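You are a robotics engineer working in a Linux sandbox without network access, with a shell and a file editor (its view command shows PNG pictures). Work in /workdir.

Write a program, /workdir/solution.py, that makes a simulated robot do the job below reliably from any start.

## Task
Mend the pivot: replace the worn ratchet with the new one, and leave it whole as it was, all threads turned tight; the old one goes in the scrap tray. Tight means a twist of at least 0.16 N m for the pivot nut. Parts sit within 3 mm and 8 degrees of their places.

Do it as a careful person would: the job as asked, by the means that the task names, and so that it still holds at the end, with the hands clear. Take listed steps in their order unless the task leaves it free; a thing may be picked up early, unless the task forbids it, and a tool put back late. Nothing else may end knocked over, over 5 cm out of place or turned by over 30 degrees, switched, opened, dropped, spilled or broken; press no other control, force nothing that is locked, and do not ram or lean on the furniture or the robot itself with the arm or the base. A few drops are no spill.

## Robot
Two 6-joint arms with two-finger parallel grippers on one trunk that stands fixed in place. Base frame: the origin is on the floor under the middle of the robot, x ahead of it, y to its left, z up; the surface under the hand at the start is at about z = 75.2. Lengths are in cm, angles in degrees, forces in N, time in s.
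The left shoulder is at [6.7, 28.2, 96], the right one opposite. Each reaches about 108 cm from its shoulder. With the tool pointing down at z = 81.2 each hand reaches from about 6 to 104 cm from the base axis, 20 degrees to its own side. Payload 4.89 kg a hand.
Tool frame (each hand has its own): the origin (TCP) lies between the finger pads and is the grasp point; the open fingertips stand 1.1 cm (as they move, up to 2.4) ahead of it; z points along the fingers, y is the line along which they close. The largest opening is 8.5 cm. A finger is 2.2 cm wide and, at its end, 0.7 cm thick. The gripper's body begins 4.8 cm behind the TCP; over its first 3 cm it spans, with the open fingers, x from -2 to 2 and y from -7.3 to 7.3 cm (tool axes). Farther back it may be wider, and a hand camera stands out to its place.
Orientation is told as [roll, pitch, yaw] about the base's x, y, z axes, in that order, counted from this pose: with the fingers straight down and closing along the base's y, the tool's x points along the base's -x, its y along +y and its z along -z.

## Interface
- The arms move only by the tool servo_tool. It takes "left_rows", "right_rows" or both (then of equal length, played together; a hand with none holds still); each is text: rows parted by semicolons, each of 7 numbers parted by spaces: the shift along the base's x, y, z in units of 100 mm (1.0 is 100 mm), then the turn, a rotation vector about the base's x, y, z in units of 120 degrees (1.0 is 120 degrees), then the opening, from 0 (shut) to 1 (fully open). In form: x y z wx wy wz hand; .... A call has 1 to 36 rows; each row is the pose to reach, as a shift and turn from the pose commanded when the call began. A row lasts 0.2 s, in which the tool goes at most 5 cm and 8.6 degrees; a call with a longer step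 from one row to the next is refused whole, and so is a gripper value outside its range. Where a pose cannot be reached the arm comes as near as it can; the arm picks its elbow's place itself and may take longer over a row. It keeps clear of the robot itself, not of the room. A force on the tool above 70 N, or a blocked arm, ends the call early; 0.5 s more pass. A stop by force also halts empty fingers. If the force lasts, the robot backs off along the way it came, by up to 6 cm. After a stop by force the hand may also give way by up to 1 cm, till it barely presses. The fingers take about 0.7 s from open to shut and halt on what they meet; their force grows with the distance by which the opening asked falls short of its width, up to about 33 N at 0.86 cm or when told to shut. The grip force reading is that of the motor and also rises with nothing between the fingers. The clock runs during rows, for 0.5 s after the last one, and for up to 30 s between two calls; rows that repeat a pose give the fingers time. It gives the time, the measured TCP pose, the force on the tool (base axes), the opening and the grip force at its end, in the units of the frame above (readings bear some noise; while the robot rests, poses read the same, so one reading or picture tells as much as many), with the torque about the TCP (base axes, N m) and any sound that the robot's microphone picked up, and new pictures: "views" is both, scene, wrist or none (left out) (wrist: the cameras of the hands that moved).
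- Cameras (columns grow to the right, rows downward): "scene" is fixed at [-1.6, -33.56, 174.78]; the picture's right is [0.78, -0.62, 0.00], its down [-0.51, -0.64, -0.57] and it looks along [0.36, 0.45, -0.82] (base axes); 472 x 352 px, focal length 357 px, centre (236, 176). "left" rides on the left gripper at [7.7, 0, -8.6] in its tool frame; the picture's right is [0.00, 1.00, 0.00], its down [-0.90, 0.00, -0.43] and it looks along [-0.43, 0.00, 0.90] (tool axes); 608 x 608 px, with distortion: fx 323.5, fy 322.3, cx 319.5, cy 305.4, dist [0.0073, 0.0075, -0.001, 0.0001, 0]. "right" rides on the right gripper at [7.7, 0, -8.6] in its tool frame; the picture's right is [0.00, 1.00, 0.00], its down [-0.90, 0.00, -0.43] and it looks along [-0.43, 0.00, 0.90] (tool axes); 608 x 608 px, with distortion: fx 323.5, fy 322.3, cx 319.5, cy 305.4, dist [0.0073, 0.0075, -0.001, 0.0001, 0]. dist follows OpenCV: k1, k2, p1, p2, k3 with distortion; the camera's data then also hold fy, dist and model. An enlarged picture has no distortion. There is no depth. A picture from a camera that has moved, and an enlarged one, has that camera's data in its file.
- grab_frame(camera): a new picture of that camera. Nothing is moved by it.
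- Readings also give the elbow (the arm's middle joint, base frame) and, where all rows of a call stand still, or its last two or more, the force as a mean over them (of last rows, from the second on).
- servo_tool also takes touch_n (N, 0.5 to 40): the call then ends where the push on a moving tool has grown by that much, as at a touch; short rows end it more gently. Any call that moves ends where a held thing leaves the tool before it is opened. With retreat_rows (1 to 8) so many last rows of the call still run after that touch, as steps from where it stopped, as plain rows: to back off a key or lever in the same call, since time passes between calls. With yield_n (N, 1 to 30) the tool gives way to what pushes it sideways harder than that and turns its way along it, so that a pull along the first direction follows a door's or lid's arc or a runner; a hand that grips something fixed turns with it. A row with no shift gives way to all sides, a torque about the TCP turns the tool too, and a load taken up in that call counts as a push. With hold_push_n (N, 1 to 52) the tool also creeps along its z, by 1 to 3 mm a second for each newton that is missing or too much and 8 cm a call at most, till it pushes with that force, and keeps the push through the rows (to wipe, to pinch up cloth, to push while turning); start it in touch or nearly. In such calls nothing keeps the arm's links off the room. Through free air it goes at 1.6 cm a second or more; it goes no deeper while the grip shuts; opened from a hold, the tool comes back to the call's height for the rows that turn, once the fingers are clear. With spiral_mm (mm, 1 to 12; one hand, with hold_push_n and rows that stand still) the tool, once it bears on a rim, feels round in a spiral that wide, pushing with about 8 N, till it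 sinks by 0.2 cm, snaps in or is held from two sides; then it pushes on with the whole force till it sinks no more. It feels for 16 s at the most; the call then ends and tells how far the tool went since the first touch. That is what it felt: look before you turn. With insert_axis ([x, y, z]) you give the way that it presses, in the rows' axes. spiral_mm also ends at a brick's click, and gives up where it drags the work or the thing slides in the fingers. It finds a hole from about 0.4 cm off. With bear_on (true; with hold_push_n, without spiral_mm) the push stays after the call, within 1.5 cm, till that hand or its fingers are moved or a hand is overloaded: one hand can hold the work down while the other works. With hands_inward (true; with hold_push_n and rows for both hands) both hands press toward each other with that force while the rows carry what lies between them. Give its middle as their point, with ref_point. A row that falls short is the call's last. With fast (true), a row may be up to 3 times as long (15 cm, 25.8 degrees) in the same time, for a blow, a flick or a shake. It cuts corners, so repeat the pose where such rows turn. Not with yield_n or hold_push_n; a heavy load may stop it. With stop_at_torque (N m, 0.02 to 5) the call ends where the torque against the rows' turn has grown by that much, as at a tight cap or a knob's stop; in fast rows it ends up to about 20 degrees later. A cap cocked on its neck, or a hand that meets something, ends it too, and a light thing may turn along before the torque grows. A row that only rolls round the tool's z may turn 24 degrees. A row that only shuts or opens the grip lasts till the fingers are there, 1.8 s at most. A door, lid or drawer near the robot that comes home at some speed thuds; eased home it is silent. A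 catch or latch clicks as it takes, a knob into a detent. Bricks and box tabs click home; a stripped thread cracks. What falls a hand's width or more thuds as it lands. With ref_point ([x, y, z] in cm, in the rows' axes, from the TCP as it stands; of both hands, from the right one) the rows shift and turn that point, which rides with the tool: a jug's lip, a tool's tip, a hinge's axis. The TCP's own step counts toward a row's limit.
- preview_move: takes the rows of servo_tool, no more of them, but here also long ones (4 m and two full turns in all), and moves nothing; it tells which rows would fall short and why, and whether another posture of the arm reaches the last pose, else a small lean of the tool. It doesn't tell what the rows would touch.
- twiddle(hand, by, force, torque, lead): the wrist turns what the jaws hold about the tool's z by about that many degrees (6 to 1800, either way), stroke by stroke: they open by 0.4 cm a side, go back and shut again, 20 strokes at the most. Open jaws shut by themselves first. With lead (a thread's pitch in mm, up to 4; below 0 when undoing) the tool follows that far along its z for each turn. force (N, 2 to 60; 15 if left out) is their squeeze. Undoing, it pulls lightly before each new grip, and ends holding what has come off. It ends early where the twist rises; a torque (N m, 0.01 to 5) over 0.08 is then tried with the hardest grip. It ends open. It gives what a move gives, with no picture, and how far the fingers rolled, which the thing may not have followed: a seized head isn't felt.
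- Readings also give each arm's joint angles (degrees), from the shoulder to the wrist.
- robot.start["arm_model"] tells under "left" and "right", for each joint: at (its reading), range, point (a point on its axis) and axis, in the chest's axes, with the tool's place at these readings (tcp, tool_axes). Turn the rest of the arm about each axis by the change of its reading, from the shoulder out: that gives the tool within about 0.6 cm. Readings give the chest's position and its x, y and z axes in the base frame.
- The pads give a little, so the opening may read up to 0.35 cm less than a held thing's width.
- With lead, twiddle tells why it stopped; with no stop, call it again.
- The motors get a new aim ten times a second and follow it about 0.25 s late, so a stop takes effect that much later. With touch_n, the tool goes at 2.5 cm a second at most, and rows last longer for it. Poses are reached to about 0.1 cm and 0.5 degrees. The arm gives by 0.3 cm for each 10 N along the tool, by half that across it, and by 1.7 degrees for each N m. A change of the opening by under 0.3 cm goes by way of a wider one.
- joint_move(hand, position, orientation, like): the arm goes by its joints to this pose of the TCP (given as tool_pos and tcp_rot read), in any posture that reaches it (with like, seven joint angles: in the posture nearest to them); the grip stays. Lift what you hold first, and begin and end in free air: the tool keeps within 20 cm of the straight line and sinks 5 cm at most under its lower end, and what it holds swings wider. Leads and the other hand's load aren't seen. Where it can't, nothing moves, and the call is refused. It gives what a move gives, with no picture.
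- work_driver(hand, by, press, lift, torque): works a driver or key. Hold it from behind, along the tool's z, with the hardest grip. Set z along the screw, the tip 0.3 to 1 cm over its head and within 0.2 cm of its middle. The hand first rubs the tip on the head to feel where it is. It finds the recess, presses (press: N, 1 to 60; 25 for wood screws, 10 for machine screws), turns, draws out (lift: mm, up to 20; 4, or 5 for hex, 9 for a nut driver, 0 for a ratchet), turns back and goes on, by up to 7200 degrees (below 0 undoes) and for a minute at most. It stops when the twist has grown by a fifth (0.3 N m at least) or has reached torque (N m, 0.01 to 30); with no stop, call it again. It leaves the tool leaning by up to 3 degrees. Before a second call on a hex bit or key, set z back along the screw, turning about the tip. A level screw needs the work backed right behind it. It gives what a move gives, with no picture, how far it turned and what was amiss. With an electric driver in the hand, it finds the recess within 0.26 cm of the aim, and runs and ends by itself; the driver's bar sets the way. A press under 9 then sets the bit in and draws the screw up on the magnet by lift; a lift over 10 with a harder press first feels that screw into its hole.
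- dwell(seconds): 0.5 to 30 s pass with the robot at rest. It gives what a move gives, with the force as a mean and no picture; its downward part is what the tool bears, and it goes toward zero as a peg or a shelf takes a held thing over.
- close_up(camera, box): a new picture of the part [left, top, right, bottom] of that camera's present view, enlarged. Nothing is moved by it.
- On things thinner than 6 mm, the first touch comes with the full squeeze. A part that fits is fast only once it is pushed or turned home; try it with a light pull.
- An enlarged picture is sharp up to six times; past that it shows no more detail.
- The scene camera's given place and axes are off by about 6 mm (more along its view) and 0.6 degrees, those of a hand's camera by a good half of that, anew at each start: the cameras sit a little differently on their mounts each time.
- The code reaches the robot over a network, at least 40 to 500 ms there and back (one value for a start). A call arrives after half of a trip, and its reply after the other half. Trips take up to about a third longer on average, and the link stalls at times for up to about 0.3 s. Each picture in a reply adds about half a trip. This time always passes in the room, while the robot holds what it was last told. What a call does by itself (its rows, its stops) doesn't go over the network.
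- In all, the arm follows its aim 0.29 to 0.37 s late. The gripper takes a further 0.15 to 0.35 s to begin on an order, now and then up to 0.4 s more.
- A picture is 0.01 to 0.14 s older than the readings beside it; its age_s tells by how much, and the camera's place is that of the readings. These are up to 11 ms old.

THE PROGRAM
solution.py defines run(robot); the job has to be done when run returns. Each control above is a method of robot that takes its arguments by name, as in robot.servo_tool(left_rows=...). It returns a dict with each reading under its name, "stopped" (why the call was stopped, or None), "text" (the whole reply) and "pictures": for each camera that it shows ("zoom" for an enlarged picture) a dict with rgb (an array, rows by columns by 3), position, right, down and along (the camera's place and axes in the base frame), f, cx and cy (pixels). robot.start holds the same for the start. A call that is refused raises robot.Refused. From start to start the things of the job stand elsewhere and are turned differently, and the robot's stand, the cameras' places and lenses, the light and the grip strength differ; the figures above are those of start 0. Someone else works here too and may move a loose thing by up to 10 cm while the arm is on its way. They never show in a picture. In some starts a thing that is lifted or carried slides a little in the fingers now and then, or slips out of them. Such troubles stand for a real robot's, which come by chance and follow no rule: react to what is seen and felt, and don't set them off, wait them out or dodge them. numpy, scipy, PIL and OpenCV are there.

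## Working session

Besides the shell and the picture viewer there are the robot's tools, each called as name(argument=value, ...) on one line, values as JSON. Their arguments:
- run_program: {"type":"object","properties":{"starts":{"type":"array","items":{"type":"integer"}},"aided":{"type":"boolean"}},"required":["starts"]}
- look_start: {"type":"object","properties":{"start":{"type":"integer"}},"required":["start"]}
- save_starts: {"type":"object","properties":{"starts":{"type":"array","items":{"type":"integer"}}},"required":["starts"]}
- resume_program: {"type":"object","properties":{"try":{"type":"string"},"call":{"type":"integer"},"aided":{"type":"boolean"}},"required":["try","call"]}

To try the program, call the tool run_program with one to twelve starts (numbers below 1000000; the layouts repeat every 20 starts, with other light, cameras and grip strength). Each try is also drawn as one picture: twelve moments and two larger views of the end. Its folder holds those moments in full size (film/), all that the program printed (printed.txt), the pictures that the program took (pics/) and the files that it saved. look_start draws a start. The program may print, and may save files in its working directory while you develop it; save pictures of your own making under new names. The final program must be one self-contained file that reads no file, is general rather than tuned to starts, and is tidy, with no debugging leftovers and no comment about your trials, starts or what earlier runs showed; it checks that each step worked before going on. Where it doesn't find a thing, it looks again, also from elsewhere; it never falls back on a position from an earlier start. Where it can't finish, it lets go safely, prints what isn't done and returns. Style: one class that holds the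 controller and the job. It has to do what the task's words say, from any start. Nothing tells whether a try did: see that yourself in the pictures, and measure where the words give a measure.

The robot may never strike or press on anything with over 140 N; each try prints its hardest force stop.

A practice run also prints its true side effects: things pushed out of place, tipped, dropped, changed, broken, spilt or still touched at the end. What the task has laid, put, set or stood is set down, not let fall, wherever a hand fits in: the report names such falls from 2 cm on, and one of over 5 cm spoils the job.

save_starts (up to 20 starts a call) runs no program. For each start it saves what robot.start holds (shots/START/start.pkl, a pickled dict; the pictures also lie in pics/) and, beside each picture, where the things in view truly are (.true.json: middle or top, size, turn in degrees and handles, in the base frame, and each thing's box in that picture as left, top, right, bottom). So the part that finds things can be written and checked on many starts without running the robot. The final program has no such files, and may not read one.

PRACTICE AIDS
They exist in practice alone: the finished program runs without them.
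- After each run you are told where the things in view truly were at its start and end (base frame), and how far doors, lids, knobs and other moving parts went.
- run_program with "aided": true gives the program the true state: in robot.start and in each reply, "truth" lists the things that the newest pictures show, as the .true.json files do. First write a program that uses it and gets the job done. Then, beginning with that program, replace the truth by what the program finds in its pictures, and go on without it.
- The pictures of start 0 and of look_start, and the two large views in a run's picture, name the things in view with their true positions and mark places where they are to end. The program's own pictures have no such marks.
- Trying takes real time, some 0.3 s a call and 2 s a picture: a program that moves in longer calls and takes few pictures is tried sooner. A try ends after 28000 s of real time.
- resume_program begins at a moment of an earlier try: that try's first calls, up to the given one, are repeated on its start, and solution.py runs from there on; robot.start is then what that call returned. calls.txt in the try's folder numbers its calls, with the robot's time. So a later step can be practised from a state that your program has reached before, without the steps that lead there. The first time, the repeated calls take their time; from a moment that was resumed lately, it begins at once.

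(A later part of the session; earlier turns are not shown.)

```bash
cd /workdir; ls; ls dev runs; cat dev/build.sh; wc -l dev/p*.py; cat dev/p1_head.py
```

```text
__pycache__
dev
pics
runs
shots
solution.py
start0
v
dev:
all.py
base.py
build.sh
e1.py
e2.py
e3.py
e4.py
e5.py
e6.py
hooks.py
lg.sh
mont.py
off.py
p1_head.py
p2_motion.py
p3_vision.py
p4_find.py
p5_job.py
s1.py
s2.py
s3.py
s4.py
s5.py
s6.py
t1.py
t10.py
t11.py
t12.py
t2.py
t3.py
t4.py
t5.py
t6.py
t7.py
t8.py
t9.py

runs:
002_start0
003_start0
004_start0
005_start0
006_start0
007_start0
008_start0
008_start13
008_start2
009_start0
009_start1
009_start2
009_start3
009_start4
009_start5
010_start1
011_start1
012_start1
013_start1
014_start1
015_start1
015_start3
016_start0
016_start1
016_start2
016_start3
016_start4
016_start5
#!/bin/bash
# build.sh SCRIPT  -> development solution.py ; build.sh -> final
cd /workdir
parts="dev/p1_head.py dev/p2_motion.py dev/p3_vision.py dev/p4_find.py"
[ -f dev/p5_job.py ] && parts="$parts dev/p5_job.py"
cat $parts > dev/all.py
if [ -n "$1" ]; then cat dev/all.py dev/hooks.py dev/$1.py > solution.py; else cat dev/all.py dev/p9_run.py > solution.py; fi
python3 -m py_compile solution.py && wc -l solution.py
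  183 dev/p1_head.py
  122 dev/p2_motion.py
  254 dev/p3_vision.py
  291 dev/p4_find.py
  315 dev/p5_job.py
 1165 total
"""Replace the worn ratchet in the visor pivot of a helmet.

The stack on the stud is taken off part by part and laid on the board, the worn
ratchet goes into the scrap tray, and the stack is built up again on the new one.
Lengths are in cm, angles in degrees, and poses are 4 x 4 frames.

Pivot frame: origin where the stud meets its plate, z up the stud, x toward the
guide pin. Part frame: origin at the bottom of the bore, z up, x along the tab.
"""
from types import SimpleNamespace

import cv2
import numpy as np
from scipy.optimize import least_squares
from scipy.spatial import cKDTree
from scipy.spatial.transform import Rotation

WORN, NEW, RING = "worn ratchet", "new ratchet", "damper ring"
CARRIER, COVER, NUT = "visor carrier", "pivot cover", "pivot nut"
POSTS = "stud and guide pin"

# The parts: width across the grip, thickness, bore radius, height of the seat on the stud.
WIDTH = {WORN: 4.0, NEW: 4.0, RING: 2.6, CARRIER: 3.2, COVER: 5.2, NUT: 2.6}
THICK = {WORN: 0.7, NEW: 0.7, RING: 0.6, CARRIER: 0.7, COVER: 0.7, NUT: 1.1}
BORE = {WORN: 0.35, NEW: 0.35, RING: 0.35, CARRIER: 0.35, COVER: 0.35, NUT: 0.33}
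SEAT = {WORN: 0.0, NEW: 0.0, RING: 0.7, CARRIER: 1.3, COVER: 2.0, NUT: 2.7}
TEETH, TOOTH_DEPTH = 18, 0.155
TAB_LENGTH, TAB_WIDTH = 4.1, 1.6
STUD_RADIUS, STUD_SHOULDER, STUD_TOP, STUD_TIP_RADIUS = 0.3, 3.38, 3.62, 0.19
PIN_RADIUS, PIN_TOP, PIN_OFFSET = 0.25, 2.1, 3.3
PAWL_OFFSET, PAWL_TOP = 3.0, 0.9
THREAD_PITCH = 0.1
NUT_FACE, NUT_FLATS, NUT_CLEARANCE = 45.0, 2.4, 0.25
NUT_TORQUE = 0.22

# The bench.
TABLE_Z = 75.2
BOARD_ABOVE_TABLE = 0.6
PLATE_ABOVE_BOARD = 27.25
TRAY_FLOOR, TRAY_RIM, TRAY_SIZE = 0.4, 2.8, (11.0, 9.0)

# The robot.
SIDE = {"right": -1.0, "left": 1.0}
POINTING_DOWN = np.diag([-1.0, 1.0, -1.0])
FULL_OPENING = 8.5
TIP_REACH = ([0, 2, 3, 4, 5, 6, 7, 8.5], [2.40, 2.40, 2.34, 2.24, 2.09, 1.89, 1.61, 1.08])
CAMERA_PLACE = np.array([7.7, 0.0, -8.6])
CAMERA_AXES = np.array([[0.0, -0.9033, -0.429], [1.0, 0.0, 0.0], [0.0, -0.429, 0.9033]])
WRIST_BACK, WRIST_STEP, WRIST_ASIDE = 24.2, 10.0, 13.4
YAW_LIMIT, WRIST_RANGE = 110.0, 160.0
TIP_CLEARANCE = 0.06
ARM_STIFFNESS = 33.0
TRIES, STROKES = 8, 10
ASKED_STOPS = ("as much as was asked", "by the amount asked")
# Yaw of the tool, and where the nut lies in the tool frame.
CALIBRATION_VIEWS = [(0, (0, 0, 7)), (-90, (0, 0, 4.5)), (-60, (7, 5, 4.5)), (0, (7, -5, 4.5)),
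                     (45, (-2, 0, 13)), (90, (6, 0, 4.5)), (90, (0, 0, 4.5))]


class PivotMender:
    """Controller, vision and job."""

    def __init__(self, robot):
        self.robot = robot
        self.reading = dict(robot.start)
        self.lens = {hand: robot.start["pictures"][hand] for hand in SIDE}
        self.white = {hand: self.white_of(self.lens[hand]["rgb"]) for hand in SIDE}
        self.mount = {hand: self.frame(CAMERA_PLACE, CAMERA_AXES) for hand in SIDE}
        self.offset = {hand: np.zeros(3) for hand in SIDE}
        self.aim = {hand: self.tool(hand) for hand in SIDE}
        self.opening = {hand: FULL_OPENING for hand in SIDE}
        self.held = {hand: None for hand in SIDE}
        self.hold = {hand: np.eye(4) for hand in SIDE}
        self.worker, self.scrapper = "right", "left"
        self.nut_height = SEAT[NUT]
        self.pivot = None
        self.board_z = TABLE_Z + BOARD_ABOVE_TABLE
        self.stack = [WORN, RING, CARRIER, COVER, NUT]
        self.lying = {}

    # ------------------------------------------------------------------ geometry

    @staticmethod
    def frame(position=(0, 0, 0), axes=None, yaw=0.0):
        pose = np.eye(4)
        pose[:3, :3] = Rotation.from_euler("z", yaw, degrees=True).as_matrix()
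        if axes is not None:
            pose[:3, :3] = pose[:3, :3] @ Rotation.from_matrix(axes).as_matrix()
        pose[:3, 3] = position
        return pose

    def tool_frame(self, position, yaw, pitch=0.0, roll=0.0):
        turn = Rotation.from_euler("xy", [roll, pitch], degrees=True).as_matrix()
        return self.frame(position, turn @ POINTING_DOWN, yaw)

    def nudged(self, pose, step):
        """The pose shifted by step[:3] and turned by step[3:], in its own axes."""
        return pose @ self.frame(step[:3], Rotation.from_rotvec(step[3:], degrees=True).as_matrix())

    def aimed(self, point, spot, yaw, pitch=0.0, roll=0.0):
        """The tool pose that has the point at that spot of the tool frame."""
        return self.tool_frame(point, yaw, pitch, roll) @ self.frame(-np.asarray(spot, float))

    @staticmethod
    def apply(pose, points):
        return np.asarray(points, float) @ pose[:3, :3].T + pose[:3, 3]

    @staticmethod
    def heading(pose):
        return float(np.degrees(np.arctan2(pose[1, 0], pose[0, 0])))

    @staticmethod
    def lean(pose):
        return float(np.degrees(np.arccos(min(1.0, abs(pose[2, 2])))))

    @staticmethod
    def wrap(angle, period=360.0):
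        return (angle + period / 2) % period - period / 2

    @staticmethod
    def angles(tool):
        return Rotation.from_matrix(tool[:3, :3] @ POINTING_DOWN).as_euler("xyz", degrees=True)

    @staticmethod
    def tip(opening):
        """How far the fingertips stand ahead of the TCP."""
        return float(np.interp(opening, *TIP_REACH))

    def on_stud(self, height):
        return self.pivot @ self.frame((0, 0, height))

    def travel_z(self):
        if self.pivot is None:
            return self.board_z + PLATE_ABOVE_BOARD + 15.0
        return self.pivot[2, 3] + SEAT[NUT] + THICK[NUT] + 5.0

    def helmet_hull(self):
        """Points on a convex hull of the helmet, and the height of its widest part."""
        around, along = np.meshgrid(np.linspace(0, 2 * np.pi, 120), np.linspace(-13.3, 12.7, 60))
        girth = np.sqrt(1 - (along / np.where(along < 0, 13.31, 21.0)) ** 2)
        girth = np.vstack([girth, girth[-1] * np.linspace(0, 1, 16)[:, None]])
        along = np.vstack([along, np.repeat(along[-1:], 16, axis=0)])
        around = around[:1]
        points = np.stack([14.3 * girth * np.cos(around) - 0.25, along,
                           12.3 * girth * np.sin(around) - 12.5], axis=-1).reshape(-1, 3)
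        level = self.frame(self.pivot[:3, 3], yaw=self.heading(self.pivot))
        return self.apply(level, points), self.pivot[2, 3] - 12.5

    def room(self, hand, places, turn, opening):
        """Gap between the helmet and an arm that goes straight down to each place."""
        places = np.atleast_2d(places)
        spread = 4.0 + 0.1 * opening
        gripper = np.array(
            [(0, side * (opening / 2 + 0.4), z, 1.2) for side in (-1, 1) for z in (1, -1)]
            + [(0, side * (spread - inward), z, 2.3) for side in (-1, 1)
               for inward, z in ((0.8, -3), (0, -5.5), (0.5, -8))]
            + [(0, 0, z, 4.1) for z in np.arange(-8, -29, -2.5)]
            + [(7.7, 0, -9.5, 2.8), (4.5, 0, -11.5, 2.2)])
        centres = [places + turn @ ball[:3] for ball in gripper]
        radii = list(gripper[:, 3])

        wrist = places - WRIST_BACK * turn[:, 2]
        base = np.add(self.robot.start["arm_model"][hand]["point"][0], self.reading["chest position"])
        reach = wrist[:, :2] - base[:2]
        bearing = np.arctan2(reach[:, 1], reach[:, 0]) + SIDE[hand] * np.arcsin(
            np.minimum(1.0, WRIST_ASIDE / np.linalg.norm(reach, axis=1)))
        ahead = np.stack([np.cos(bearing), np.sin(bearing), 0 * bearing], axis=1)
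        outward = SIDE[hand] * np.cross([0, 0, 1], ahead)
        back = -SIDE[hand] * np.cross(turn[:, 2], outward)
        back /= np.linalg.norm(back, axis=1, keepdims=True)
        knuckle = wrist + WRIST_STEP * back
        links = [wrist + back * WRIST_STEP / 2] + [knuckle + outward * d for d in np.arange(-2, 10, 2.5)]
        forearm = [knuckle + outward * WRIST_ASIDE + d * ([0, 0, 0.5] - 0.85 * ahead) for d in (0, 3, 6, 9)]
        centres = np.array(centres + links + forearm)
        radii = np.array(radii + [4.7] * len(links) + [7.2] * len(forearm))

        hull, widest = self.helmet_hull()
        centres[..., 2] = np.maximum(centres[..., 2], widest)
        distance, nearest = cKDTree(hull).query(centres)
        middle = np.append(self.pivot[:2, 3], widest)
        inside = ((centres - hull[nearest]) * (hull[nearest] - middle)).sum(axis=-1) < 0
        return (np.where(inside, -distance, distance) - radii[:, None]).min(axis=0)
```

```bash
cd /workdir; cat dev/p2_motion.py dev/p3_vision.py
```

```text
    # ------------------------------------------------------------------ motion

    def call(self, control, **arguments):
        reply = getattr(self.robot, control)(**arguments)
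        self.reading.update(reply)
        return reply

    def tool(self, hand):
        roll, pitch, yaw = self.reading[f"{hand}_tcp_rot"]
        return self.tool_frame(self.offset[hand] + self.reading[f"{hand}_tool_pos"], yaw, pitch, roll)

    def wound(self, hand):
        """How far the wrist is turned from the middle of its range, anticlockwise from above."""
        return SIDE[hand] * self.reading[f"{hand}_joint angles"][6]

    @staticmethod
    def step_between(origin, pose):
        turn = Rotation.from_matrix(pose[:3, :3] @ origin[:3, :3].T)
        return np.append(pose[:3, 3] - origin[:3, 3], turn.as_rotvec(degrees=True))

    def stepped(self, pose, step):
        turn = Rotation.from_rotvec(step[3:], degrees=True).as_matrix()
        return self.frame(pose[:3, 3] + step[:3], turn @ pose[:3, :3])

    def send(self, hand, steps, **options):
        """Run rows, each a shift and a turn. Returns whether a touch or a twist ended them.

        The arm scatters round its aim, so rows are counted from an estimate of that aim,
        which follows the readings slowly, and not from the last reading."""
        steps = np.asarray(steps, float)
        rows = np.column_stack([steps / [10, 10, 10, 120, 120, 120],
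                                np.full(len(steps), self.opening[hand] / FULL_OPENING)])
        text = ";".join(" ".join(f"{value:.5f}" for value in row) for row in rows)
        stopped = self.call("servo_tool", **{f"{hand}_rows": text}, **options)["stopped"]
        aim = self.stepped(self.aim[hand], steps[-1])
        miss = self.step_between(aim, self.tool(hand))
        if stopped or np.linalg.norm(miss[:3]) > 0.6 or np.linalg.norm(miss[3:]) > 3.0:
            aim = self.tool(hand)
        elif steps.any() and np.linalg.norm(self.reading[f"{hand}_ft_force"]) < 2.0:
            aim = self.stepped(aim, 0.25 * miss)
        self.aim[hand] = aim
        if stopped and not any(words in stopped for words in ASKED_STOPS):
            raise RuntimeError(stopped)
        return bool(stopped)

    def slide(self, hand, shift, pace, **options):
        """Shift the tool at pace cm a row. Returns whether a touch ended the move."""
        count = int(np.clip(np.ceil(np.linalg.norm(shift) / pace), 1, 36))
        return self.send(hand, np.linspace(np.zeros(6), np.append(shift, np.zeros(3)), count + 1)[1:], **options)

    def rise(self, hand, height, pace=3.0, **options):
        return self.slide(hand, (0, 0, height), pace, **options)

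    def move(self, hand, goal, pace=3.0, **options):
        """Go straight to the goal at pace cm a row. Returns whether a touch ended the move."""
        for _ in range(2):
            start, end = (np.append(pose[:3, 3], self.angles(pose)) for pose in (self.aim[hand], goal))
            yaw = self.wound(hand) - SIDE[hand] * self.reading[f"{hand}_joint angles"][0]
            start[5] += 360.0 * round((yaw - start[5]) / 360.0)
            count = max(np.linalg.norm(end[:3] - start[:3]) / pace, np.linalg.norm(end[3:] - start[3:]) / 7.0, 1)
            poses = [self.tool_frame(step[:3], step[5], step[4], step[3])
                     for step in np.linspace(start, end, int(np.ceil(count)) + 1)[1:]]
            size = 24 if np.linalg.norm(end[3:] - start[3:]) > 170 else 36
            for first in range(0, len(poses), size):
                steps = [self.step_between(self.aim[hand], pose) for pose in poses[first:first + size]]
                if self.send(hand, steps, **options):
                    return True
            if np.linalg.norm(self.tool(hand)[:3, 3] - goal[:3, 3]) < 0.4:
                return False
        raise RuntimeError(f"the {hand} hand does not reach its goal")

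    def set_fingers(self, hand, opening):
        self.opening[hand] = min(opening, FULL_OPENING)
        self.send(hand, np.zeros((1, 6)))

    def travel(self, hand, goal):
        """Go up, over the helmet and down to the goal, with the other hand out of the way."""
        for other in SIDE:
            if other != hand:
                self.rest(other)
        self.hop(hand, goal)

    def hop(self, hand, goal):
        here, level = self.tool(hand), self.travel_z()
        step = self.step_between(here, goal)
        if np.linalg.norm(step[:2]) > 1.5 or np.linalg.norm(step[3:]) > 5:
            if here[2, 3] < level - 1.5:
                self.rise(hand, level - here[2, 3])
            if goal[2, 3] < level - 1.5:
                self.move(hand, self.frame((0, 0, level - goal[2, 3])) @ goal)
        self.move(hand, goal)

    def rest(self, hand):
        """Bring a hand to its own side, high over the bench."""
        middle = 0.0 if self.pivot is None else self.pivot[1, 3]
        aside = max(32.0, SIDE[hand] * middle + 28.0)
        here = self.tool(hand)[:3, 3]
        if SIDE[hand] * here[1] < aside - 2.0 or here[2] < self.travel_z() + 3.0:
            self.hop(hand, self.tool_frame((36.0, SIDE[hand] * aside, self.travel_z() + 8.0), 0.0))

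    def grip(self, hand, name, pose):
        """Shut the fingers on a part that has that pose, and check that they hold it."""
        self.set_fingers(hand, 0.0)
        if not self.spans(hand, name):
            self.set_fingers(hand, max(WIDTH[name], self.reading[f"{hand}_opening"]) + 1.0)
            raise RuntimeError(f"the fingers did not close on the {name}")
        self.held[hand] = name
        self.hold[hand] = np.linalg.inv(self.tool(hand)) @ pose
        self.hold[hand][1, 3] = 0.0

    def release(self, hand):
        self.set_fingers(hand, WIDTH[self.held[hand]] + 0.9)
        self.held[hand] = None

    def spans(self, hand, name):
        """Whether the fingers stand as far apart as the part is wide."""
        return 0.9 * WIDTH[name] - 0.25 < self.reading[f"{hand}_opening"] < WIDTH[name] + 0.35

    def holds(self, hand):
        """Whether the part that the hand took is still between its fingers."""
        return self.held[hand] is not None and self.spans(hand, self.held[hand])

    # ------------------------------------------------------------------ pictures

    @staticmethod
    def white_of(rgb):
        """The colour that bright grey things have in this camera."""
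        pixels = rgb.reshape(-1, 3).astype(float)
        most, least = pixels.max(axis=1), pixels.min(axis=1)
        grey = (most - least < 0.3 * most) & (most > np.median(most)) & (most < 250)
        return np.median(pixels[grey], axis=0) if grey.sum() > 100 else np.full(3, 170.0)

    def view_of(self, hand, picture):
        """A picture with the pose of the tool and of the calibrated camera."""
        turn = np.column_stack([picture[key] for key in ("right", "down", "along")]) @ CAMERA_AXES.T
        tool = self.frame(np.asarray(picture["position"]) - turn @ CAMERA_PLACE, turn)
        return SimpleNamespace(
            hand=hand, tool=tool, camera=tool @ self.mount[hand],
            image=(picture["rgb"] * (170.0 / self.white[hand])).astype(np.float32),
            focal=np.array([picture["f"], picture.get("fy", picture["f"])]),
            centre=np.array([picture["cx"], picture["cy"]]) - 0.5,
            dist=np.asarray(picture.get("dist", np.zeros(5)), float))

    def look(self, hand, point=None, span=None):
        """A new picture; with a point, enlarged to show about span cm around it."""
        if point is None:
            picture = self.robot.grab_frame(camera=hand)["pictures"][hand]
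        else:
            lens = self.lens[hand]
            seen = self.apply(np.linalg.inv(self.tool(hand) @ self.mount[hand]), point)
            middle = lens["f"] * seen[:2] / seen[2] + [lens["cx"], lens["cy"]]
            size = np.array(lens["rgb"].shape[1::-1])
            width = int(np.clip(lens["f"] * span / seen[2], 100, size.min()))
            left, top = (int(v) for v in np.clip(middle - width / 2, 0, size - width))
            picture = self.robot.close_up(
                camera=hand, box=[left, top, left + width, top + width])["pictures"]["zoom"]
        view = self.view_of(hand, picture)
        self.offset[hand] += 0.3 * (view.tool[:3, 3] - self.tool(hand)[:3, 3])
        return view

    @staticmethod
    def project(view, points):
        seen = (np.asarray(points) - view.camera[:3, 3]) @ view.camera[:3, :3]
        depth = np.maximum(seen[..., 2], 0.1)
        x, y = np.clip(seen[..., 0] / depth, -3, 3), np.clip(seen[..., 1] / depth, -3, 3)
        k1, k2, p1, p2, k3 = view.dist
        r2 = x * x + y * y
        gain = 1 + r2 * (k1 + r2 * (k2 + r2 * k3))
        bent = np.stack([x * gain + 2 * p1 * x * y + p2 * (r2 + 2 * x * x),
                         y * gain + 2 * p2 * x * y + p1 * (r2 + 2 * y * y)], axis=-1)
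        return bent * view.focal + view.centre

    @staticmethod
    def on_level(view, pixel, z):
        """Where the ray through a pixel meets the level z."""
        flat = cv2.undistortPoints(
            ((np.reshape(pixel, (-1, 1, 2)) - view.centre) / view.focal), np.eye(3), view.dist)[:, 0]
        rays = np.column_stack([flat, np.ones(len(flat))]) @ view.camera[:3, :3].T
        points = view.camera[:3, 3] + rays * (z - view.camera[2, 3]) / np.minimum(rays[:, 2:], -0.05)
        return points.reshape(np.shape(pixel)[:-1] + (3,))

    def grain(self, view, point):
        """The size of a pixel at the point."""
        return float(max(1.0, (point - view.camera[:3, 3]) @ view.camera[:3, 2]) / view.focal[0])

    def flatten(self, view, plane, half, cell):
        """The picture as it lies on the plane's x (columns) and y (rows); black where unseen."""
        ticks = np.arange(-round(half / cell), round(half / cell) + 1) * cell
        x, y = np.meshgrid(ticks, ticks)
        pixels = self.project(view, self.apply(plane, np.stack([x, y, 0 * x], axis=-1)))
        blur = 0.4 * cell / self.grain(view, plane[:3, 3])
        image = cv2.GaussianBlur(view.image, (0, 0), min(blur, 6.0)) if blur > 0.5 else view.image
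        return cv2.remap(image, pixels.astype(np.float32), None, cv2.INTER_LINEAR)

    @staticmethod
    def coloured(image, colour):
        """Mask of the pixels of a named colour."""
        r, g, b = (image[..., i] + 4.0 for i in range(3))
        if colour == "red":
            return (r > 2.0 * g) & (r > 1.9 * b) & (g < 1.35 * b) & (r > 45)
        if colour == "green":
            return (g > 1.35 * r) & (g > 1.25 * b) & (g > 28)
        if colour == "yellow":
            return (r > 2.2 * b) & (g > 1.9 * b) & (g > 0.7 * r)
        if colour == "brown":
            return (r > 1.2 * g) & (r < 1.9 * g) & (g > 1.15 * b)
        return np.maximum(np.maximum(r, g), b) < 1.25 * np.minimum(np.minimum(r, g), b)

    @staticmethod
    def blobs(mask, least):
        """The connected patches of a mask as arrays of pixels, largest first."""
        count, labels, stats, _ = cv2.connectedComponentsWithStats(mask.astype(np.uint8))
        order = sorted(range(1, count), key=lambda i: -stats[i, cv2.CC_STAT_AREA])
        return [np.argwhere(labels == i)[:, ::-1].astype(float)
                for i in order[:30] if stats[i, cv2.CC_STAT_AREA] >= least]

    # ------------------------------------------------------------------ outlines

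    @staticmethod
    def arc(radius, height, count, x=0.0):
        turn = np.linspace(0, 2 * np.pi, count + 1)
        return np.column_stack([x + radius * np.cos(turn), radius * np.sin(turn), 0 * turn + height])

    def rim(self, name):
        """The top outline of a part, counter-clockwise."""
        radius, top = WIDTH[name] / 2, THICK[name]
        if name == NUT:
            return self.arc(radius - 0.025, top, 72)
        if name == WORN:
            return self.arc(radius - 0.1, top, 72)
        if name == NEW:
            depth = TOOTH_DEPTH * np.resize([0, 0, 0.45, 0.97, 1, 0.97, 0.45, 0], 8 * TEETH + 1)
            return self.arc(radius - depth, top, 8 * TEETH)
        rim = self.arc(radius, top, 72)
        if name == CARRIER:
            half = TAB_WIDTH / 2
            root = np.sqrt(radius ** 2 - half ** 2)
            corners = [(root, -half, top), (TAB_LENGTH, -half, top), (TAB_LENGTH, half, top), (root, half, top)]
            tab = [np.linspace(a, b, 12, endpoint=False) for a, b in zip(corners, corners[1:])]
            rim = np.vstack([corners[3:], rim[rim[:, 0] < root - 0.03], *tab, corners[3:]])
        return rim

    def edges(self, name, eye):
        """Points, tangents and weights of the edges that show from the eye (part frame)."""
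        groups = []

        def add(line, share, facing=0):
            points, tangents = (line[1:] + line[:-1]) / 2, line[1:] - line[:-1]
            tangents = tangents / np.linalg.norm(tangents, axis=1, keepdims=True)
            sight = (eye - points) / np.linalg.norm(eye - points, axis=1, keepdims=True)
            keep = facing * (np.cross(tangents, [0, 0, 1]) * sight).sum(axis=1) >= 0.1 * facing
            groups.append((points[keep], tangents[keep], np.full(keep.sum(), share / len(points))))

        if name == POSTS:
            stack_top = SEAT[self.stack[-1]] + THICK[self.stack[-1]] if self.stack else 0.0
            posts = [(0.0, STUD_RADIUS, stack_top + 0.1, STUD_SHOULDER)]
            add(self.arc(STUD_TIP_RADIUS, STUD_TOP, 32), 0.4)
            add(self.arc(STUD_TIP_RADIUS, STUD_TOP, 32), 0.8, facing=-1)
            if CARRIER not in self.stack:
                posts.append((PIN_OFFSET, PIN_RADIUS, 0.1, PIN_TOP))
                add(self.arc(PIN_RADIUS, PIN_TOP, 32, PIN_OFFSET), 0.7)
            for x, radius, foot, top in posts:
                across = np.cross([0, 0, 1], eye - [x, 0, 0])
                for side in (-radius, radius):
                    edge = [x, 0, 0] + side * across / np.linalg.norm(across)
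                    add(np.linspace(edge + [0, 0, max(foot, top - 1.5)], edge + [0, 0, top], 13), 0.4)
        else:
            add(self.rim(name), 1.0)
            add(self.rim(name) - [0, 0, THICK[name]], 0.6, facing=1)
            for x in (0.0, PIN_OFFSET) if name == CARRIER else (0.0,):
                add(self.arc(BORE[name], THICK[name], 28, x), 0.5 if name == COVER or x else 0.8)
        points, tangents, weights = (np.concatenate(column) for column in zip(*groups))
        return points, tangents, weights / weights.sum()

    def match(self, view, name, pose, reach, spins=(0.0,), cell=0.04):
        """Best likeness and pose of a part slid within reach and spun in its own plane."""
        top = STUD_TOP if name == POSTS else THICK[name]
        extent = 6.0 if name == POSTS else TAB_LENGTH + 1.2 if name == CARRIER else WIDTH[name] / 2 + 1.2
        flat = self.flatten(view, pose @ self.frame((0, 0, top)), reach + extent, cell)
        flat = cv2.GaussianBlur(flat, (0, 0), 0.7)
        slope = cv2.Sobel(flat, cv2.CV_32F, 1, 0) + 1j * cv2.Sobel(flat, cv2.CV_32F, 0, 1)
        energy = (np.abs(slope) ** 2).sum(axis=2).astype(np.float32)
        field = (slope ** 2).sum(axis=2) / (0.5 * energy + 0.7 * cv2.GaussianBlur(energy, (0, 0), 3.0) + 250.0)
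        field = cv2.GaussianBlur(np.dstack([field.real, field.imag]).astype(np.float32), (0, 0), 0.7)
        middle, steps = len(field) // 2, int(reach / cell)
        window = 2 * steps + 1
        eye = self.apply(np.linalg.inv(pose), view.camera[:3, 3])

        def shadow(points):
            return (eye + (points - eye) * (top - eye[2]) / (points[:, 2:] - eye[2]))[:, :2]

        best = (-1.0, pose)
        for spin in spins:
            turn = self.frame(yaw=spin)
            points, tangents, weights = self.edges(name, self.apply(turn.T, eye))
            places = shadow(self.apply(turn, points))
            run = (shadow(self.apply(turn, points + 0.01 * tangents)) - places) @ [1, 1j]
            wanted = -(run / np.abs(run)) ** 2 * weights
            corners = np.clip(np.round(places / cell).astype(int) + middle - steps, 0, len(field) - window)
            score = np.zeros((window, window), np.float32)
            for (x, y), w in zip(corners, wanted):
                patch = field[y:y + window, x:x + window]
                score += np.float32(w.real) * patch[..., 0] + np.float32(w.imag) * patch[..., 1]
            row, column = np.unravel_index(score.argmax(), score.shape)
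            if score[row, column] > best[0]:
                shift = np.array([column - steps, row - steps, 0]) * cell
                best = (float(score[row, column]), pose @ self.frame(shift, yaw=spin))
        return best

    def snap(self, view, name, pose, reach):
        """For each edge point of the part, the picture's edge within reach of it."""
        points, tangents, weights = self.edges(name, self.apply(np.linalg.inv(pose), view.camera[:3, 3]))
        grain = self.grain(view, pose[:3, 3])
        pixels = self.project(view, self.apply(pose, points))
        along = self.project(view, self.apply(pose, points + 0.01 * tangents)) - pixels
        along /= np.linalg.norm(along, axis=1, keepdims=True)
        across = along[:, ::-1] * [1, -1]
        width = max(reach / grain, 2.0)
        offsets = np.arange(-np.ceil(2 * width) - 2, np.ceil(2 * width) + 3) / 2
        line = pixels[:, None] + offsets[:, None] * across[:, None]
        image = cv2.GaussianBlur(view.image, (0, 0), 1.0)
        profile = sum(cv2.remap(image, (line + k * along[:, None]).astype(np.float32), None,
                                cv2.INTER_LINEAR, borderMode=cv2.BORDER_REPLICATE) for k in (-2, 0, 2)) / 3
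        strength = np.linalg.norm(profile[:, 2:] - profile[:, :-2], axis=2)
        before, peak, after = strength[:, :-2], strength[:, 1:-1], strength[:, 2:]
        offsets = offsets[2:-2]
        merit = peak * (peak >= before) * (peak > after) * np.exp(-(offsets / width) ** 2)
        pick = np.arange(len(points)), merit.argmax(axis=1)
        fine = (after - before)[pick] / (4 * (2 * peak - before - after)[pick].clip(1e-3))
        found = pixels + (offsets[pick[1]] + fine.clip(-0.25, 0.25))[:, None] * across
        clear = (merit[pick] > 0) * peak[pick] ** 2 / (peak[pick] ** 2 + 4.0)
        return SimpleNamespace(view=view, points=points, found=found, across=across * grain,
                               weights=weights * clear, tolerance=max(0.025, 0.8 * grain))

    def refine(self, views, name, pose, spread, reach=0.12):
        """Fit the pose to the edges in the views; spread is how far each of its six
        numbers may stray. Returns the share of the edges that were found, and the pose."""
        spread, step = np.asarray(spread, float), np.zeros(6)

        def misses(sight, step):
            pixels = self.project(sight.view, self.apply(self.nudged(pose, step), sight.points))
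            return ((pixels - sight.found) * sight.across).sum(axis=1) / sight.tolerance

        for band in np.geomspace(reach, 0.05, 4):
            sights = [self.snap(view, name, self.nudged(pose, step), band) for view in views]
            weights = np.concatenate([sight.weights for sight in sights])
            for _ in range(3):
                errors = np.array([np.concatenate([misses(sight, step + probe) for sight in sights])
                                   for probe in np.vstack([np.zeros(6), 1e-3 * np.eye(6)])])
                slopes = (errors[1:] - errors[0]) / 1e-3
                trust = 100 * weights / (1 + (errors[0] * 0.04 / band) ** 2) ** 2
                step = step - np.linalg.solve((slopes * trust) @ slopes.T + np.diag(spread ** -2),
                                              (slopes * trust) @ errors[0] + step / spread ** 2)
        support = np.mean([sight.weights @ np.exp(-0.5 * misses(sight, step) ** 2) for sight in sights])
        return float(support), self.nudged(pose, step)

    def has_colour(self, view, name, pose):
        """Whether the top face has the part's colour; bare metal and gloss take on any."""
        ring = np.vstack([self.arc(share * WIDTH[name] / 2, THICK[name], 24) for share in (0.5, 0.75)])
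        pixels = self.project(view, self.apply(pose, ring)).astype(np.float32)
        face = cv2.remap(view.image, pixels[None], None, cv2.INTER_LINEAR)
        share = {colour: self.coloured(face, colour).mean() for colour in ("yellow", "brown", "grey")}
        if name in (NUT, COVER):
            return share["yellow"] < 0.5
        return share[{RING: "yellow", WORN: "brown"}.get(name, "grey")] > 0.5

    @staticmethod
    def spins(name, known):
        """The turns about its axis that a part has to be tried at."""
        if name == NEW:
            return np.linspace(-180 / TEETH, 180 / TEETH, 8, endpoint=False)
        if name == CARRIER:
            return np.arange(-20.0, 20.1, 2.0) if known else np.arange(0.0, 360.0, 4.0)
        return (0.0,)
```

```bash
cd /workdir; cat dev/p4_find.py
```

```text
    # ------------------------------------------------------------------ the pivot

    def helmet_in(self, view):
        """Area and middle of the largest green thing in a view."""
        level = self.board_z + 0.6 * PLATE_ABOVE_BOARD
        for patch in self.blobs(self.coloured(view.image, "green"), 400)[:1]:
            middle = self.on_level(view, patch.mean(axis=0), level)
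            return len(patch) * self.grain(view, middle) ** 2, middle
        return 0.0, None

    def pivot_in(self, view):
        """The pivot as seen from above: the nut on its cover, beside the red pawl."""
        plate_z = self.board_z + PLATE_ABOVE_BOARD
        green = cv2.dilate(self.coloured(view.image, "green").astype(np.uint8), np.ones((25, 25)))
        for patch in self.blobs(self.coloured(view.image, "red"), 30)[:8]:
            pawl = self.on_level(view, patch.mean(axis=0), plate_z + PAWL_TOP)
            area = len(patch) * self.grain(view, pawl) ** 2
            if not 0.6 < area < 9.0 or not green[patch[:, 1].astype(int), patch[:, 0].astype(int)].any():
                continue
            close = self.look(view.hand, pawl, 16.0)
            guess = self.frame((*pawl[:2], plate_z + SEAT[NUT]))
            likeness, nut = self.match(close, NUT, guess, PAWL_OFFSET + 1.5, cell=0.07)
            away = nut[:2, 3] - pawl[:2]
            if likeness > 0.2 and abs(np.linalg.norm(away) - PAWL_OFFSET) < 1.2:
                return self.frame((*nut[:2, 3], plate_z), yaw=np.degrees(np.arctan2(away[1], away[0])))
        return None

    def find_pivot(self, hand):
        """Look for the pivot from over the helmet, then from all along the bench."""
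        views = [self.view_of(side, self.lens[side]) for side in SIDE]
        middle = max((self.helmet_in(view) for view in views), key=lambda seen: seen[0])[1]
        stations = [(45.0, y) for y in (0.0, -20.0, 20.0)] + [(60.0, 0.0)]
        for attempt in range(2 * len(stations) + 2):
            if attempt >= 2 and attempt % 2 == 0 or middle is None:
                middle = stations[(attempt // 2 - 1) % len(stations)]
            place = (np.clip(middle[0], 30.0, 65.0), np.clip(middle[1], -30.0, 30.0), self.travel_z())
            self.travel(hand, self.tool_frame(place, 0.0))
            view = self.look(hand)
            self.pivot = self.pivot_in(view)
            if self.pivot is not None:
                return
            middle = self.helmet_in(view)[1]
        raise RuntimeError("the pivot is nowhere to be seen")

    def feel(self, hand, point, yaw, doubt):
        """The height at which the shut fingertips touch, within doubt of a point's."""
        self.opening[hand] = 0.0
        self.move(hand, self.aimed(point, (0, 0, self.tip(0) + doubt), yaw), pace=0.8)
        if not self.rise(hand, -1.8 * doubt, pace=0.12, touch_n=2.0):
            raise RuntimeError("the fingers feel nothing")
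        height = self.tool(hand)[2, 3] - self.tip(0)
        self.rise(hand, 3.0)
        self.opening[hand] = FULL_OPENING
        return height

    def calibrate(self, hand):
        """Find how the camera sits on the hand, and the exact place of the pivot, by
        feeling the top of the nut and looking at it from several sides."""
        top = self.apply(self.on_stud(SEAT[NUT]), (0, 0, THICK[NUT]))
        nominal, views, marks, felt = self.mount[hand], [], [], None

        def mark(view, reach, depth):
            guess = self.frame(top - [0, 0, THICK[NUT]])
            likeness, pose = self.match(view, NUT, guess, reach)
            support, pose = self.refine([view], NUT, pose, (1, 1, depth, 1.5, 1.5, 0.01))
            if likeness < 0.2 or support < 0.3:
                return None
            return self.project(view, self.apply(pose, (0, 0, THICK[NUT])))

        def misses(numbers):
            errors = [numbers[3:] / (0.4, 0.4, 0.8, 0.5, 0.5, 0.5)]
            errors.append([(numbers[2] - top[2]) / 2.0 if felt is None else (numbers[2] - felt) / 0.01])
            self.mount[hand] = self.nudged(nominal, numbers[3:])
            for view, pixel in zip(views, marks):
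                view.camera = view.tool @ self.mount[hand]
                if pixel is not None:
                    errors.append((self.project(view, numbers[:3]) - pixel) * self.grain(view, top) / 0.015)
            return np.concatenate(errors)

        def solve():
            fit = least_squares(misses, np.append(top, np.zeros(6)), loss="soft_l1", f_scale=3.0)
            misses(fit.x)
            return fit.x[:3]

        self.opening[hand] = FULL_OPENING
        for yaw, spot in CALIBRATION_VIEWS:
            self.travel(hand, self.aimed(top, spot, yaw))
            views.append(self.look(hand, top, 9.0))
            marks.append(mark(views[-1], 1.5, 0.5))
            top = solve()
        if sum(pixel is not None for pixel in marks) < len(marks) - 2:
            raise RuntimeError("the nut does not show clearly")

        felt = self.feel(hand, top, CALIBRATION_VIEWS[-1][0], 2.5)
        top = solve()
        marks[:] = [mark(view, 0.3, 0.05) for view in views]
        top = solve()

        cover = self.frame(top - [0, 0, THICK[NUT] + THICK[COVER]], yaw=self.heading(self.pivot))
        cover = self.refine(views, COVER, cover, (0.1, 0.1, 0.1, 2, 2, 0.01), reach=0.2)[1]
        self.pivot = self.frame(top, cover[:3, :3]) @ self.frame((0, 0, -SEAT[NUT] - THICK[NUT]))
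        tabs = [self.match(view, CARRIER, self.on_stud(SEAT[CARRIER]), 0.05, np.arange(-24, 25, 2.0))
                for view in views]
        tab = max(tabs, key=lambda found: found[0])[1]
        self.pivot = tab @ self.frame((0, 0, -SEAT[CARRIER]))
        self.pivot[:3, 3] += top - self.apply(self.pivot, (0, 0, SEAT[NUT] + THICK[NUT]))
        self.board_z = self.pivot[2, 3] - PLATE_ABOVE_BOARD

    def stud_yaw(self):
        """The yaw at which the fingers close across the line from the pawl to the guide pin."""
        heading = self.heading(self.pivot)
        return heading if abs(heading) < YAW_LIMIT else self.wrap(heading, 180.0)

    def sight_posts(self, hand):
        """Bring the pivot's place up to date from a look at the stud and the guide pin."""
        for spot in ((4.5, 0, 5.5), (5.5, 2.5, 7.0), (5.5, -2.5, 7.0)):
            tip = self.apply(self.pivot, (0, 0, STUD_TOP))
            self.travel(hand, self.aimed(tip, spot, self.stud_yaw()))
            view = self.look(hand, self.apply(self.pivot, (1.0, 0, 2.0)), 9.0)
            pin_shows = CARRIER not in self.stack
            spins = np.arange(-16, 17, 2.0) if pin_shows else (0.0,)
            likeness, pose = self.match(view, POSTS, self.pivot, 1.5, spins, 0.03)
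            support, pose = self.refine([view], POSTS, pose, (1, 1, 0.001, 0.01, 0.01, 3 if pin_shows else 0.01))
            if likeness > 0.3 and support > 0.4:
                self.pivot = pose
                return
        raise RuntimeError("the stud does not show")

    # ------------------------------------------------------------------ the parts

    def sight(self, hand, name, guess, reach, depth, tilt, known=True, earlier=()):
        """Look for a part within reach of the guess; its height and tilt may be off by about
        depth and tilt. Returns its pose, or None, and the view."""
        size = 2 * TAB_LENGTH if name == CARRIER else WIDTH[name]
        view = self.look(hand, self.apply(guess, (0, 0, THICK[name])), size + 2 * reach + 2.0)
        likeness, pose = self.match(view, name, guess, reach, self.spins(name, known), 0.04 + 0.01 * reach)
        spread = (1, 1, depth, tilt, tilt, 5 if name in (CARRIER, NEW) else 0.01)
        support, pose = self.refine([*earlier, view], name, pose, spread, 0.12 + 0.1 * depth)
        found = likeness > 0.25 and support > 0.35 and self.has_colour(view, name, pose)
        return pose if found else None, view

    def on_top(self, hand, name, height):
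        """The pose of a part that sits on the stud at about that height, or None."""
        self.opening[hand] = min(FULL_OPENING, WIDTH[name] + 3.0)
        guess = self.on_stud(height)
        top = self.apply(guess, (0, 0, THICK[name]))
        self.travel(hand, self.aimed(top, (1.5, 0, 5.0 + STUD_TOP - SEAT[name] - THICK[name]), self.stud_yaw()))
        return self.sight(hand, name, guess, 1.2, 0.25, 0.5 if name == NUT else 2.0)[0]

    def centre_pivot(self, pose):
        """Bring the pivot's place up to date from a part that sits on the stud."""
        aside = self.apply(np.linalg.inv(self.pivot), pose[:3, 3]) * [1, 1, 0]
        self.pivot = self.pivot @ self.frame(aside)

    def height_of(self, pose):
        return float(self.apply(np.linalg.inv(self.pivot), pose[:3, 3])[2])

    def in_hand(self, hand, name):
        """The pose of the held part in the tool frame."""
        for reach in (0.8, 2.0):
            guess = self.tool(hand) @ self.hold[hand]
            pose, view = self.sight(hand, name, guess, reach, 0.1 * reach, 1.5 if name == NUT else 4.0)
            if pose is not None:
                self.hold[hand] = np.linalg.inv(view.tool) @ pose
                return self.hold[hand]
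        raise RuntimeError(f"the {name} does not show between the fingers")

    def survey(self, hand, ahead=-15.0, aside=19.0, yaw=None):
        """A picture of the bench from high up on the hand's own side of the helmet."""
        place = (self.pivot[0, 3] + ahead, self.pivot[1, 3] + SIDE[hand] * aside, self.travel_z())
        self.travel(hand, self.tool_frame(place, -SIDE[hand] * 90.0 if yaw is None else yaw))
        return self.look(hand)

    def candidates(self, view, name):
        """Poses on the bench at which the view looks most like the part, best first."""
        spins = np.arange(0.0, 360.0, 15.0) if name == CARRIER else self.spins(name, False)[::2]
        found = []
        for shift in np.mgrid[-24:25:8, -32:33:8, 0:1].reshape(3, -1).T:
            guess = self.frame(np.append(self.pivot[:2, 3], self.board_z) + shift)
            pixel = self.project(view, guess[:3, 3])
            if (pixel > 0).all() and (pixel < view.image.shape[1::-1]).all():
                found.append(self.match(view, name, guess, 4.2, spins, 0.12))
        found = [entry for entry in found if self.has_colour(view, name, entry[1])]
        return [pose for likeness, pose in sorted(found, key=lambda entry: -entry[0]) if likeness > 0.15]

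    def search(self, name):
        """Look all round the helmet for a part."""
        stations = [(hand, ahead, aside) for ahead, aside in ((-15, 19), (6, 22), (-20, 2), (-4, 32))
                    for hand in SIDE]
        for hand, ahead, aside in stations:
            overview = self.survey(hand, ahead, aside)
            for guess in self.candidates(overview, name)[:3]:
                pose = self.sight(hand, name, guess, 1.0, 0.6, 3.0, known=False)[0]
                if pose is not None and all(np.linalg.norm(pose[:2, 3] - other.pose[:2, 3]) > 1.5
                                            for other in self.lying.values()):
                    self.lying[name] = self.plan_grip(overview, name, pose)
                    return
        raise RuntimeError(f"the {name} is nowhere to be seen")

    def find_tray(self, hand):
        """The frame of the scrap tray's floor, x along its longer side, and the view."""
        rim_z = self.board_z + TRAY_RIM
        for ahead, aside in ((-14, 17), (0, 22), (-18, 0), (-14, 28)):
            view = self.survey(hand, ahead, aside, yaw=0.0)
            for patch in self.blobs(self.coloured(view.image, "red"), 800):
                flat = self.on_level(view, patch, rim_z)[:, :2].astype(np.float32)
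                middle, sides, turn = cv2.minAreaRect(flat)
                if np.abs(np.sort(sides)[::-1] - TRAY_SIZE).max() < 1.5:
                    yaw = self.wrap(turn + (0.0 if sides[0] > sides[1] else 90.0), 180.0)
                    return self.frame((*middle, self.board_z + TRAY_FLOOR), yaw=yaw)
        raise RuntimeError("the scrap tray is nowhere to be seen")

    # ------------------------------------------------------------------ room on the bench

    def free_space(self, view, level, behind=None):
        """A function that tells how far points on a level are from anything that shows there.
        With behind, the radius of a held part, only the bare board that shows past it is free."""
        half, cell = 40.0, 0.2
        middle = np.append(self.pivot[:2, 3], level)
        flat = self.flatten(view, self.frame(middle), half, cell)
        shade = np.log(flat.mean(axis=2) + 10.0)
        slope = np.hypot(cv2.Sobel(shade, cv2.CV_32F, 1, 0), cv2.Sobel(shade, cv2.CV_32F, 0, 1)) / 8
        free = (slope < 0.1) & (flat.max(axis=2) > 20)
        if behind is not None:
            y, x = np.indices(free.shape) * cell - half
            rows = self.project(view, np.stack([x, y, 0 * x], axis=-1) + middle)[..., 1]
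            free &= rows < self.project(view, self.apply(view.tool, (behind + 0.2, 0, self.tip(0))))[1]
            free &= (np.hypot(x, y) < 30.0) & self.coloured(flat, "grey") & (shade > np.log(75))
            board = np.zeros_like(free)
            for patch in self.blobs(cv2.morphologyEx(free.astype(np.uint8), cv2.MORPH_OPEN, np.ones((3, 3))), 500)[:1]:
                board[patch[:, 1].astype(int), patch[:, 0].astype(int)] = True
            free = board
        gaps = cv2.distanceTransform(free.astype(np.uint8), cv2.DIST_L2, 5) * cell

        def gap(points):
            index = np.clip(np.round((points[..., :2] - middle[:2] + half) / cell).astype(int), 0, len(gaps) - 1)
            return gaps[index[..., 1], index[..., 0]]
        return gap

    def finger_marks(self, name, yaw):
        """Where the open fingers come down beside a part, from its middle."""
        marks = [(x, side * (WIDTH[name] / 2 + 0.9), 0) for x in (-0.9, 0, 0.9) for side in (-1, 1)]
        return self.apply(self.frame(yaw=yaw), marks)

    def plan_grip(self, view, name, pose, avoid=()):
        """Choose the hand and the yaw with most room to take a part where it lies."""
        gap, options = self.free_space(view, pose[2, 3] + THICK[name]), []
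        first = self.heading(pose) if name == CARRIER else self.stud_yaw()
        turns = (0, 180, -20, 20, 160, 200) if name == CARRIER else range(-180, 180, 15)
        for hand in SIDE:
            for turn in turns:
                yaw = self.wrap(first + turn)
                if abs(yaw) <= YAW_LIMIT and all(abs(self.wrap(yaw - bad, 180.0)) > 20 for bad in avoid):
                    tool = self.aimed(pose[:3, 3], (0, 0, self.tip(WIDTH[name])), yaw)
                    room = self.room(hand, tool[:3, 3], tool[:3, :3], WIDTH[name] + 1.2)[0]
                    crowded = (gap(pose[:3, 3] + self.finger_marks(name, yaw)) < 0.1).mean()
                    options.append((min(room, 1.2) - 3 * crowded - 0.6 * (turn != 0) - 0.002 * abs(turn)
                                    - 0.1 * (hand != self.worker), room, hand, yaw))
        options = [option for option in options if option[1] > 0.2]
        if not options:
            raise RuntimeError(f"no hand has room to take the {name}")
        return SimpleNamespace(pose=pose, hand=max(options)[2], yaw=max(options)[3], avoid=avoid)

    def plan_parking(self, hand, name):
        """The best free place on the board for the held part, and the yaw to lay it at."""
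        for ahead, aside, yaw in ((-10, 12, 0.0), (-15, 19, None), (4, 20, 0.0), (-12, -4, 0.0)):
            gap = self.free_space(self.survey(hand, ahead, aside, yaw), self.board_z, behind=WIDTH[name] / 2)
            options = [option for yaw in (-90.0, 0.0, 90.0) for option in self.parking_at(hand, name, yaw, gap)]
            if options:
                return max(options, key=lambda option: option[0])[1:]
        raise RuntimeError(f"there is no free place for the {name}")

    def parking_at(self, hand, name, yaw, gap):
        """Merit, place and yaw of each way to lay the held part down at that yaw."""
        places = np.mgrid[-26:26:0.5, -26:26:0.5, 0:1].reshape(3, -1).T + np.append(self.pivot[:2, 3], self.board_z)
        for other in self.lying.values():
            places = places[np.linalg.norm(places[:, :2] - other.pose[:2, 3], axis=1) > WIDTH[name] / 2 + 3.5]
        turn = self.tool_frame((0, 0, 0), yaw)[:3, :3]
        marks = [self.finger_marks(name, yaw), self.arc(WIDTH[name] / 2 - 0.4, 0, 12), np.zeros((1, 3))]
        if name == CARRIER:
            tab = [(x, y, 0) for x in (2.5, 3.7) for y in (-0.4, 0.4)]
            marks.append(self.apply(self.frame(axes=turn @ self.hold[hand][:3, :3]), tab))
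        margins = gap(places[:, None] + np.vstack(marks)).min(axis=1)
        places, margins = places[margins > 0.65], margins[margins > 0.65]
        if not len(places):
            return []
        rooms = self.room(hand, places + [0, 0, self.tip(WIDTH[name])], turn, WIDTH[name] + 1.2)
        liking = 0.8 * (abs(yaw - self.stud_yaw()) < 45) + 0.3 * (yaw == 0)
        return [(min(margin, 1.5) + min(room, 1.8) + liking, place, yaw)
                for place, margin, room in zip(places, margins, rooms) if room > 0.7]
```

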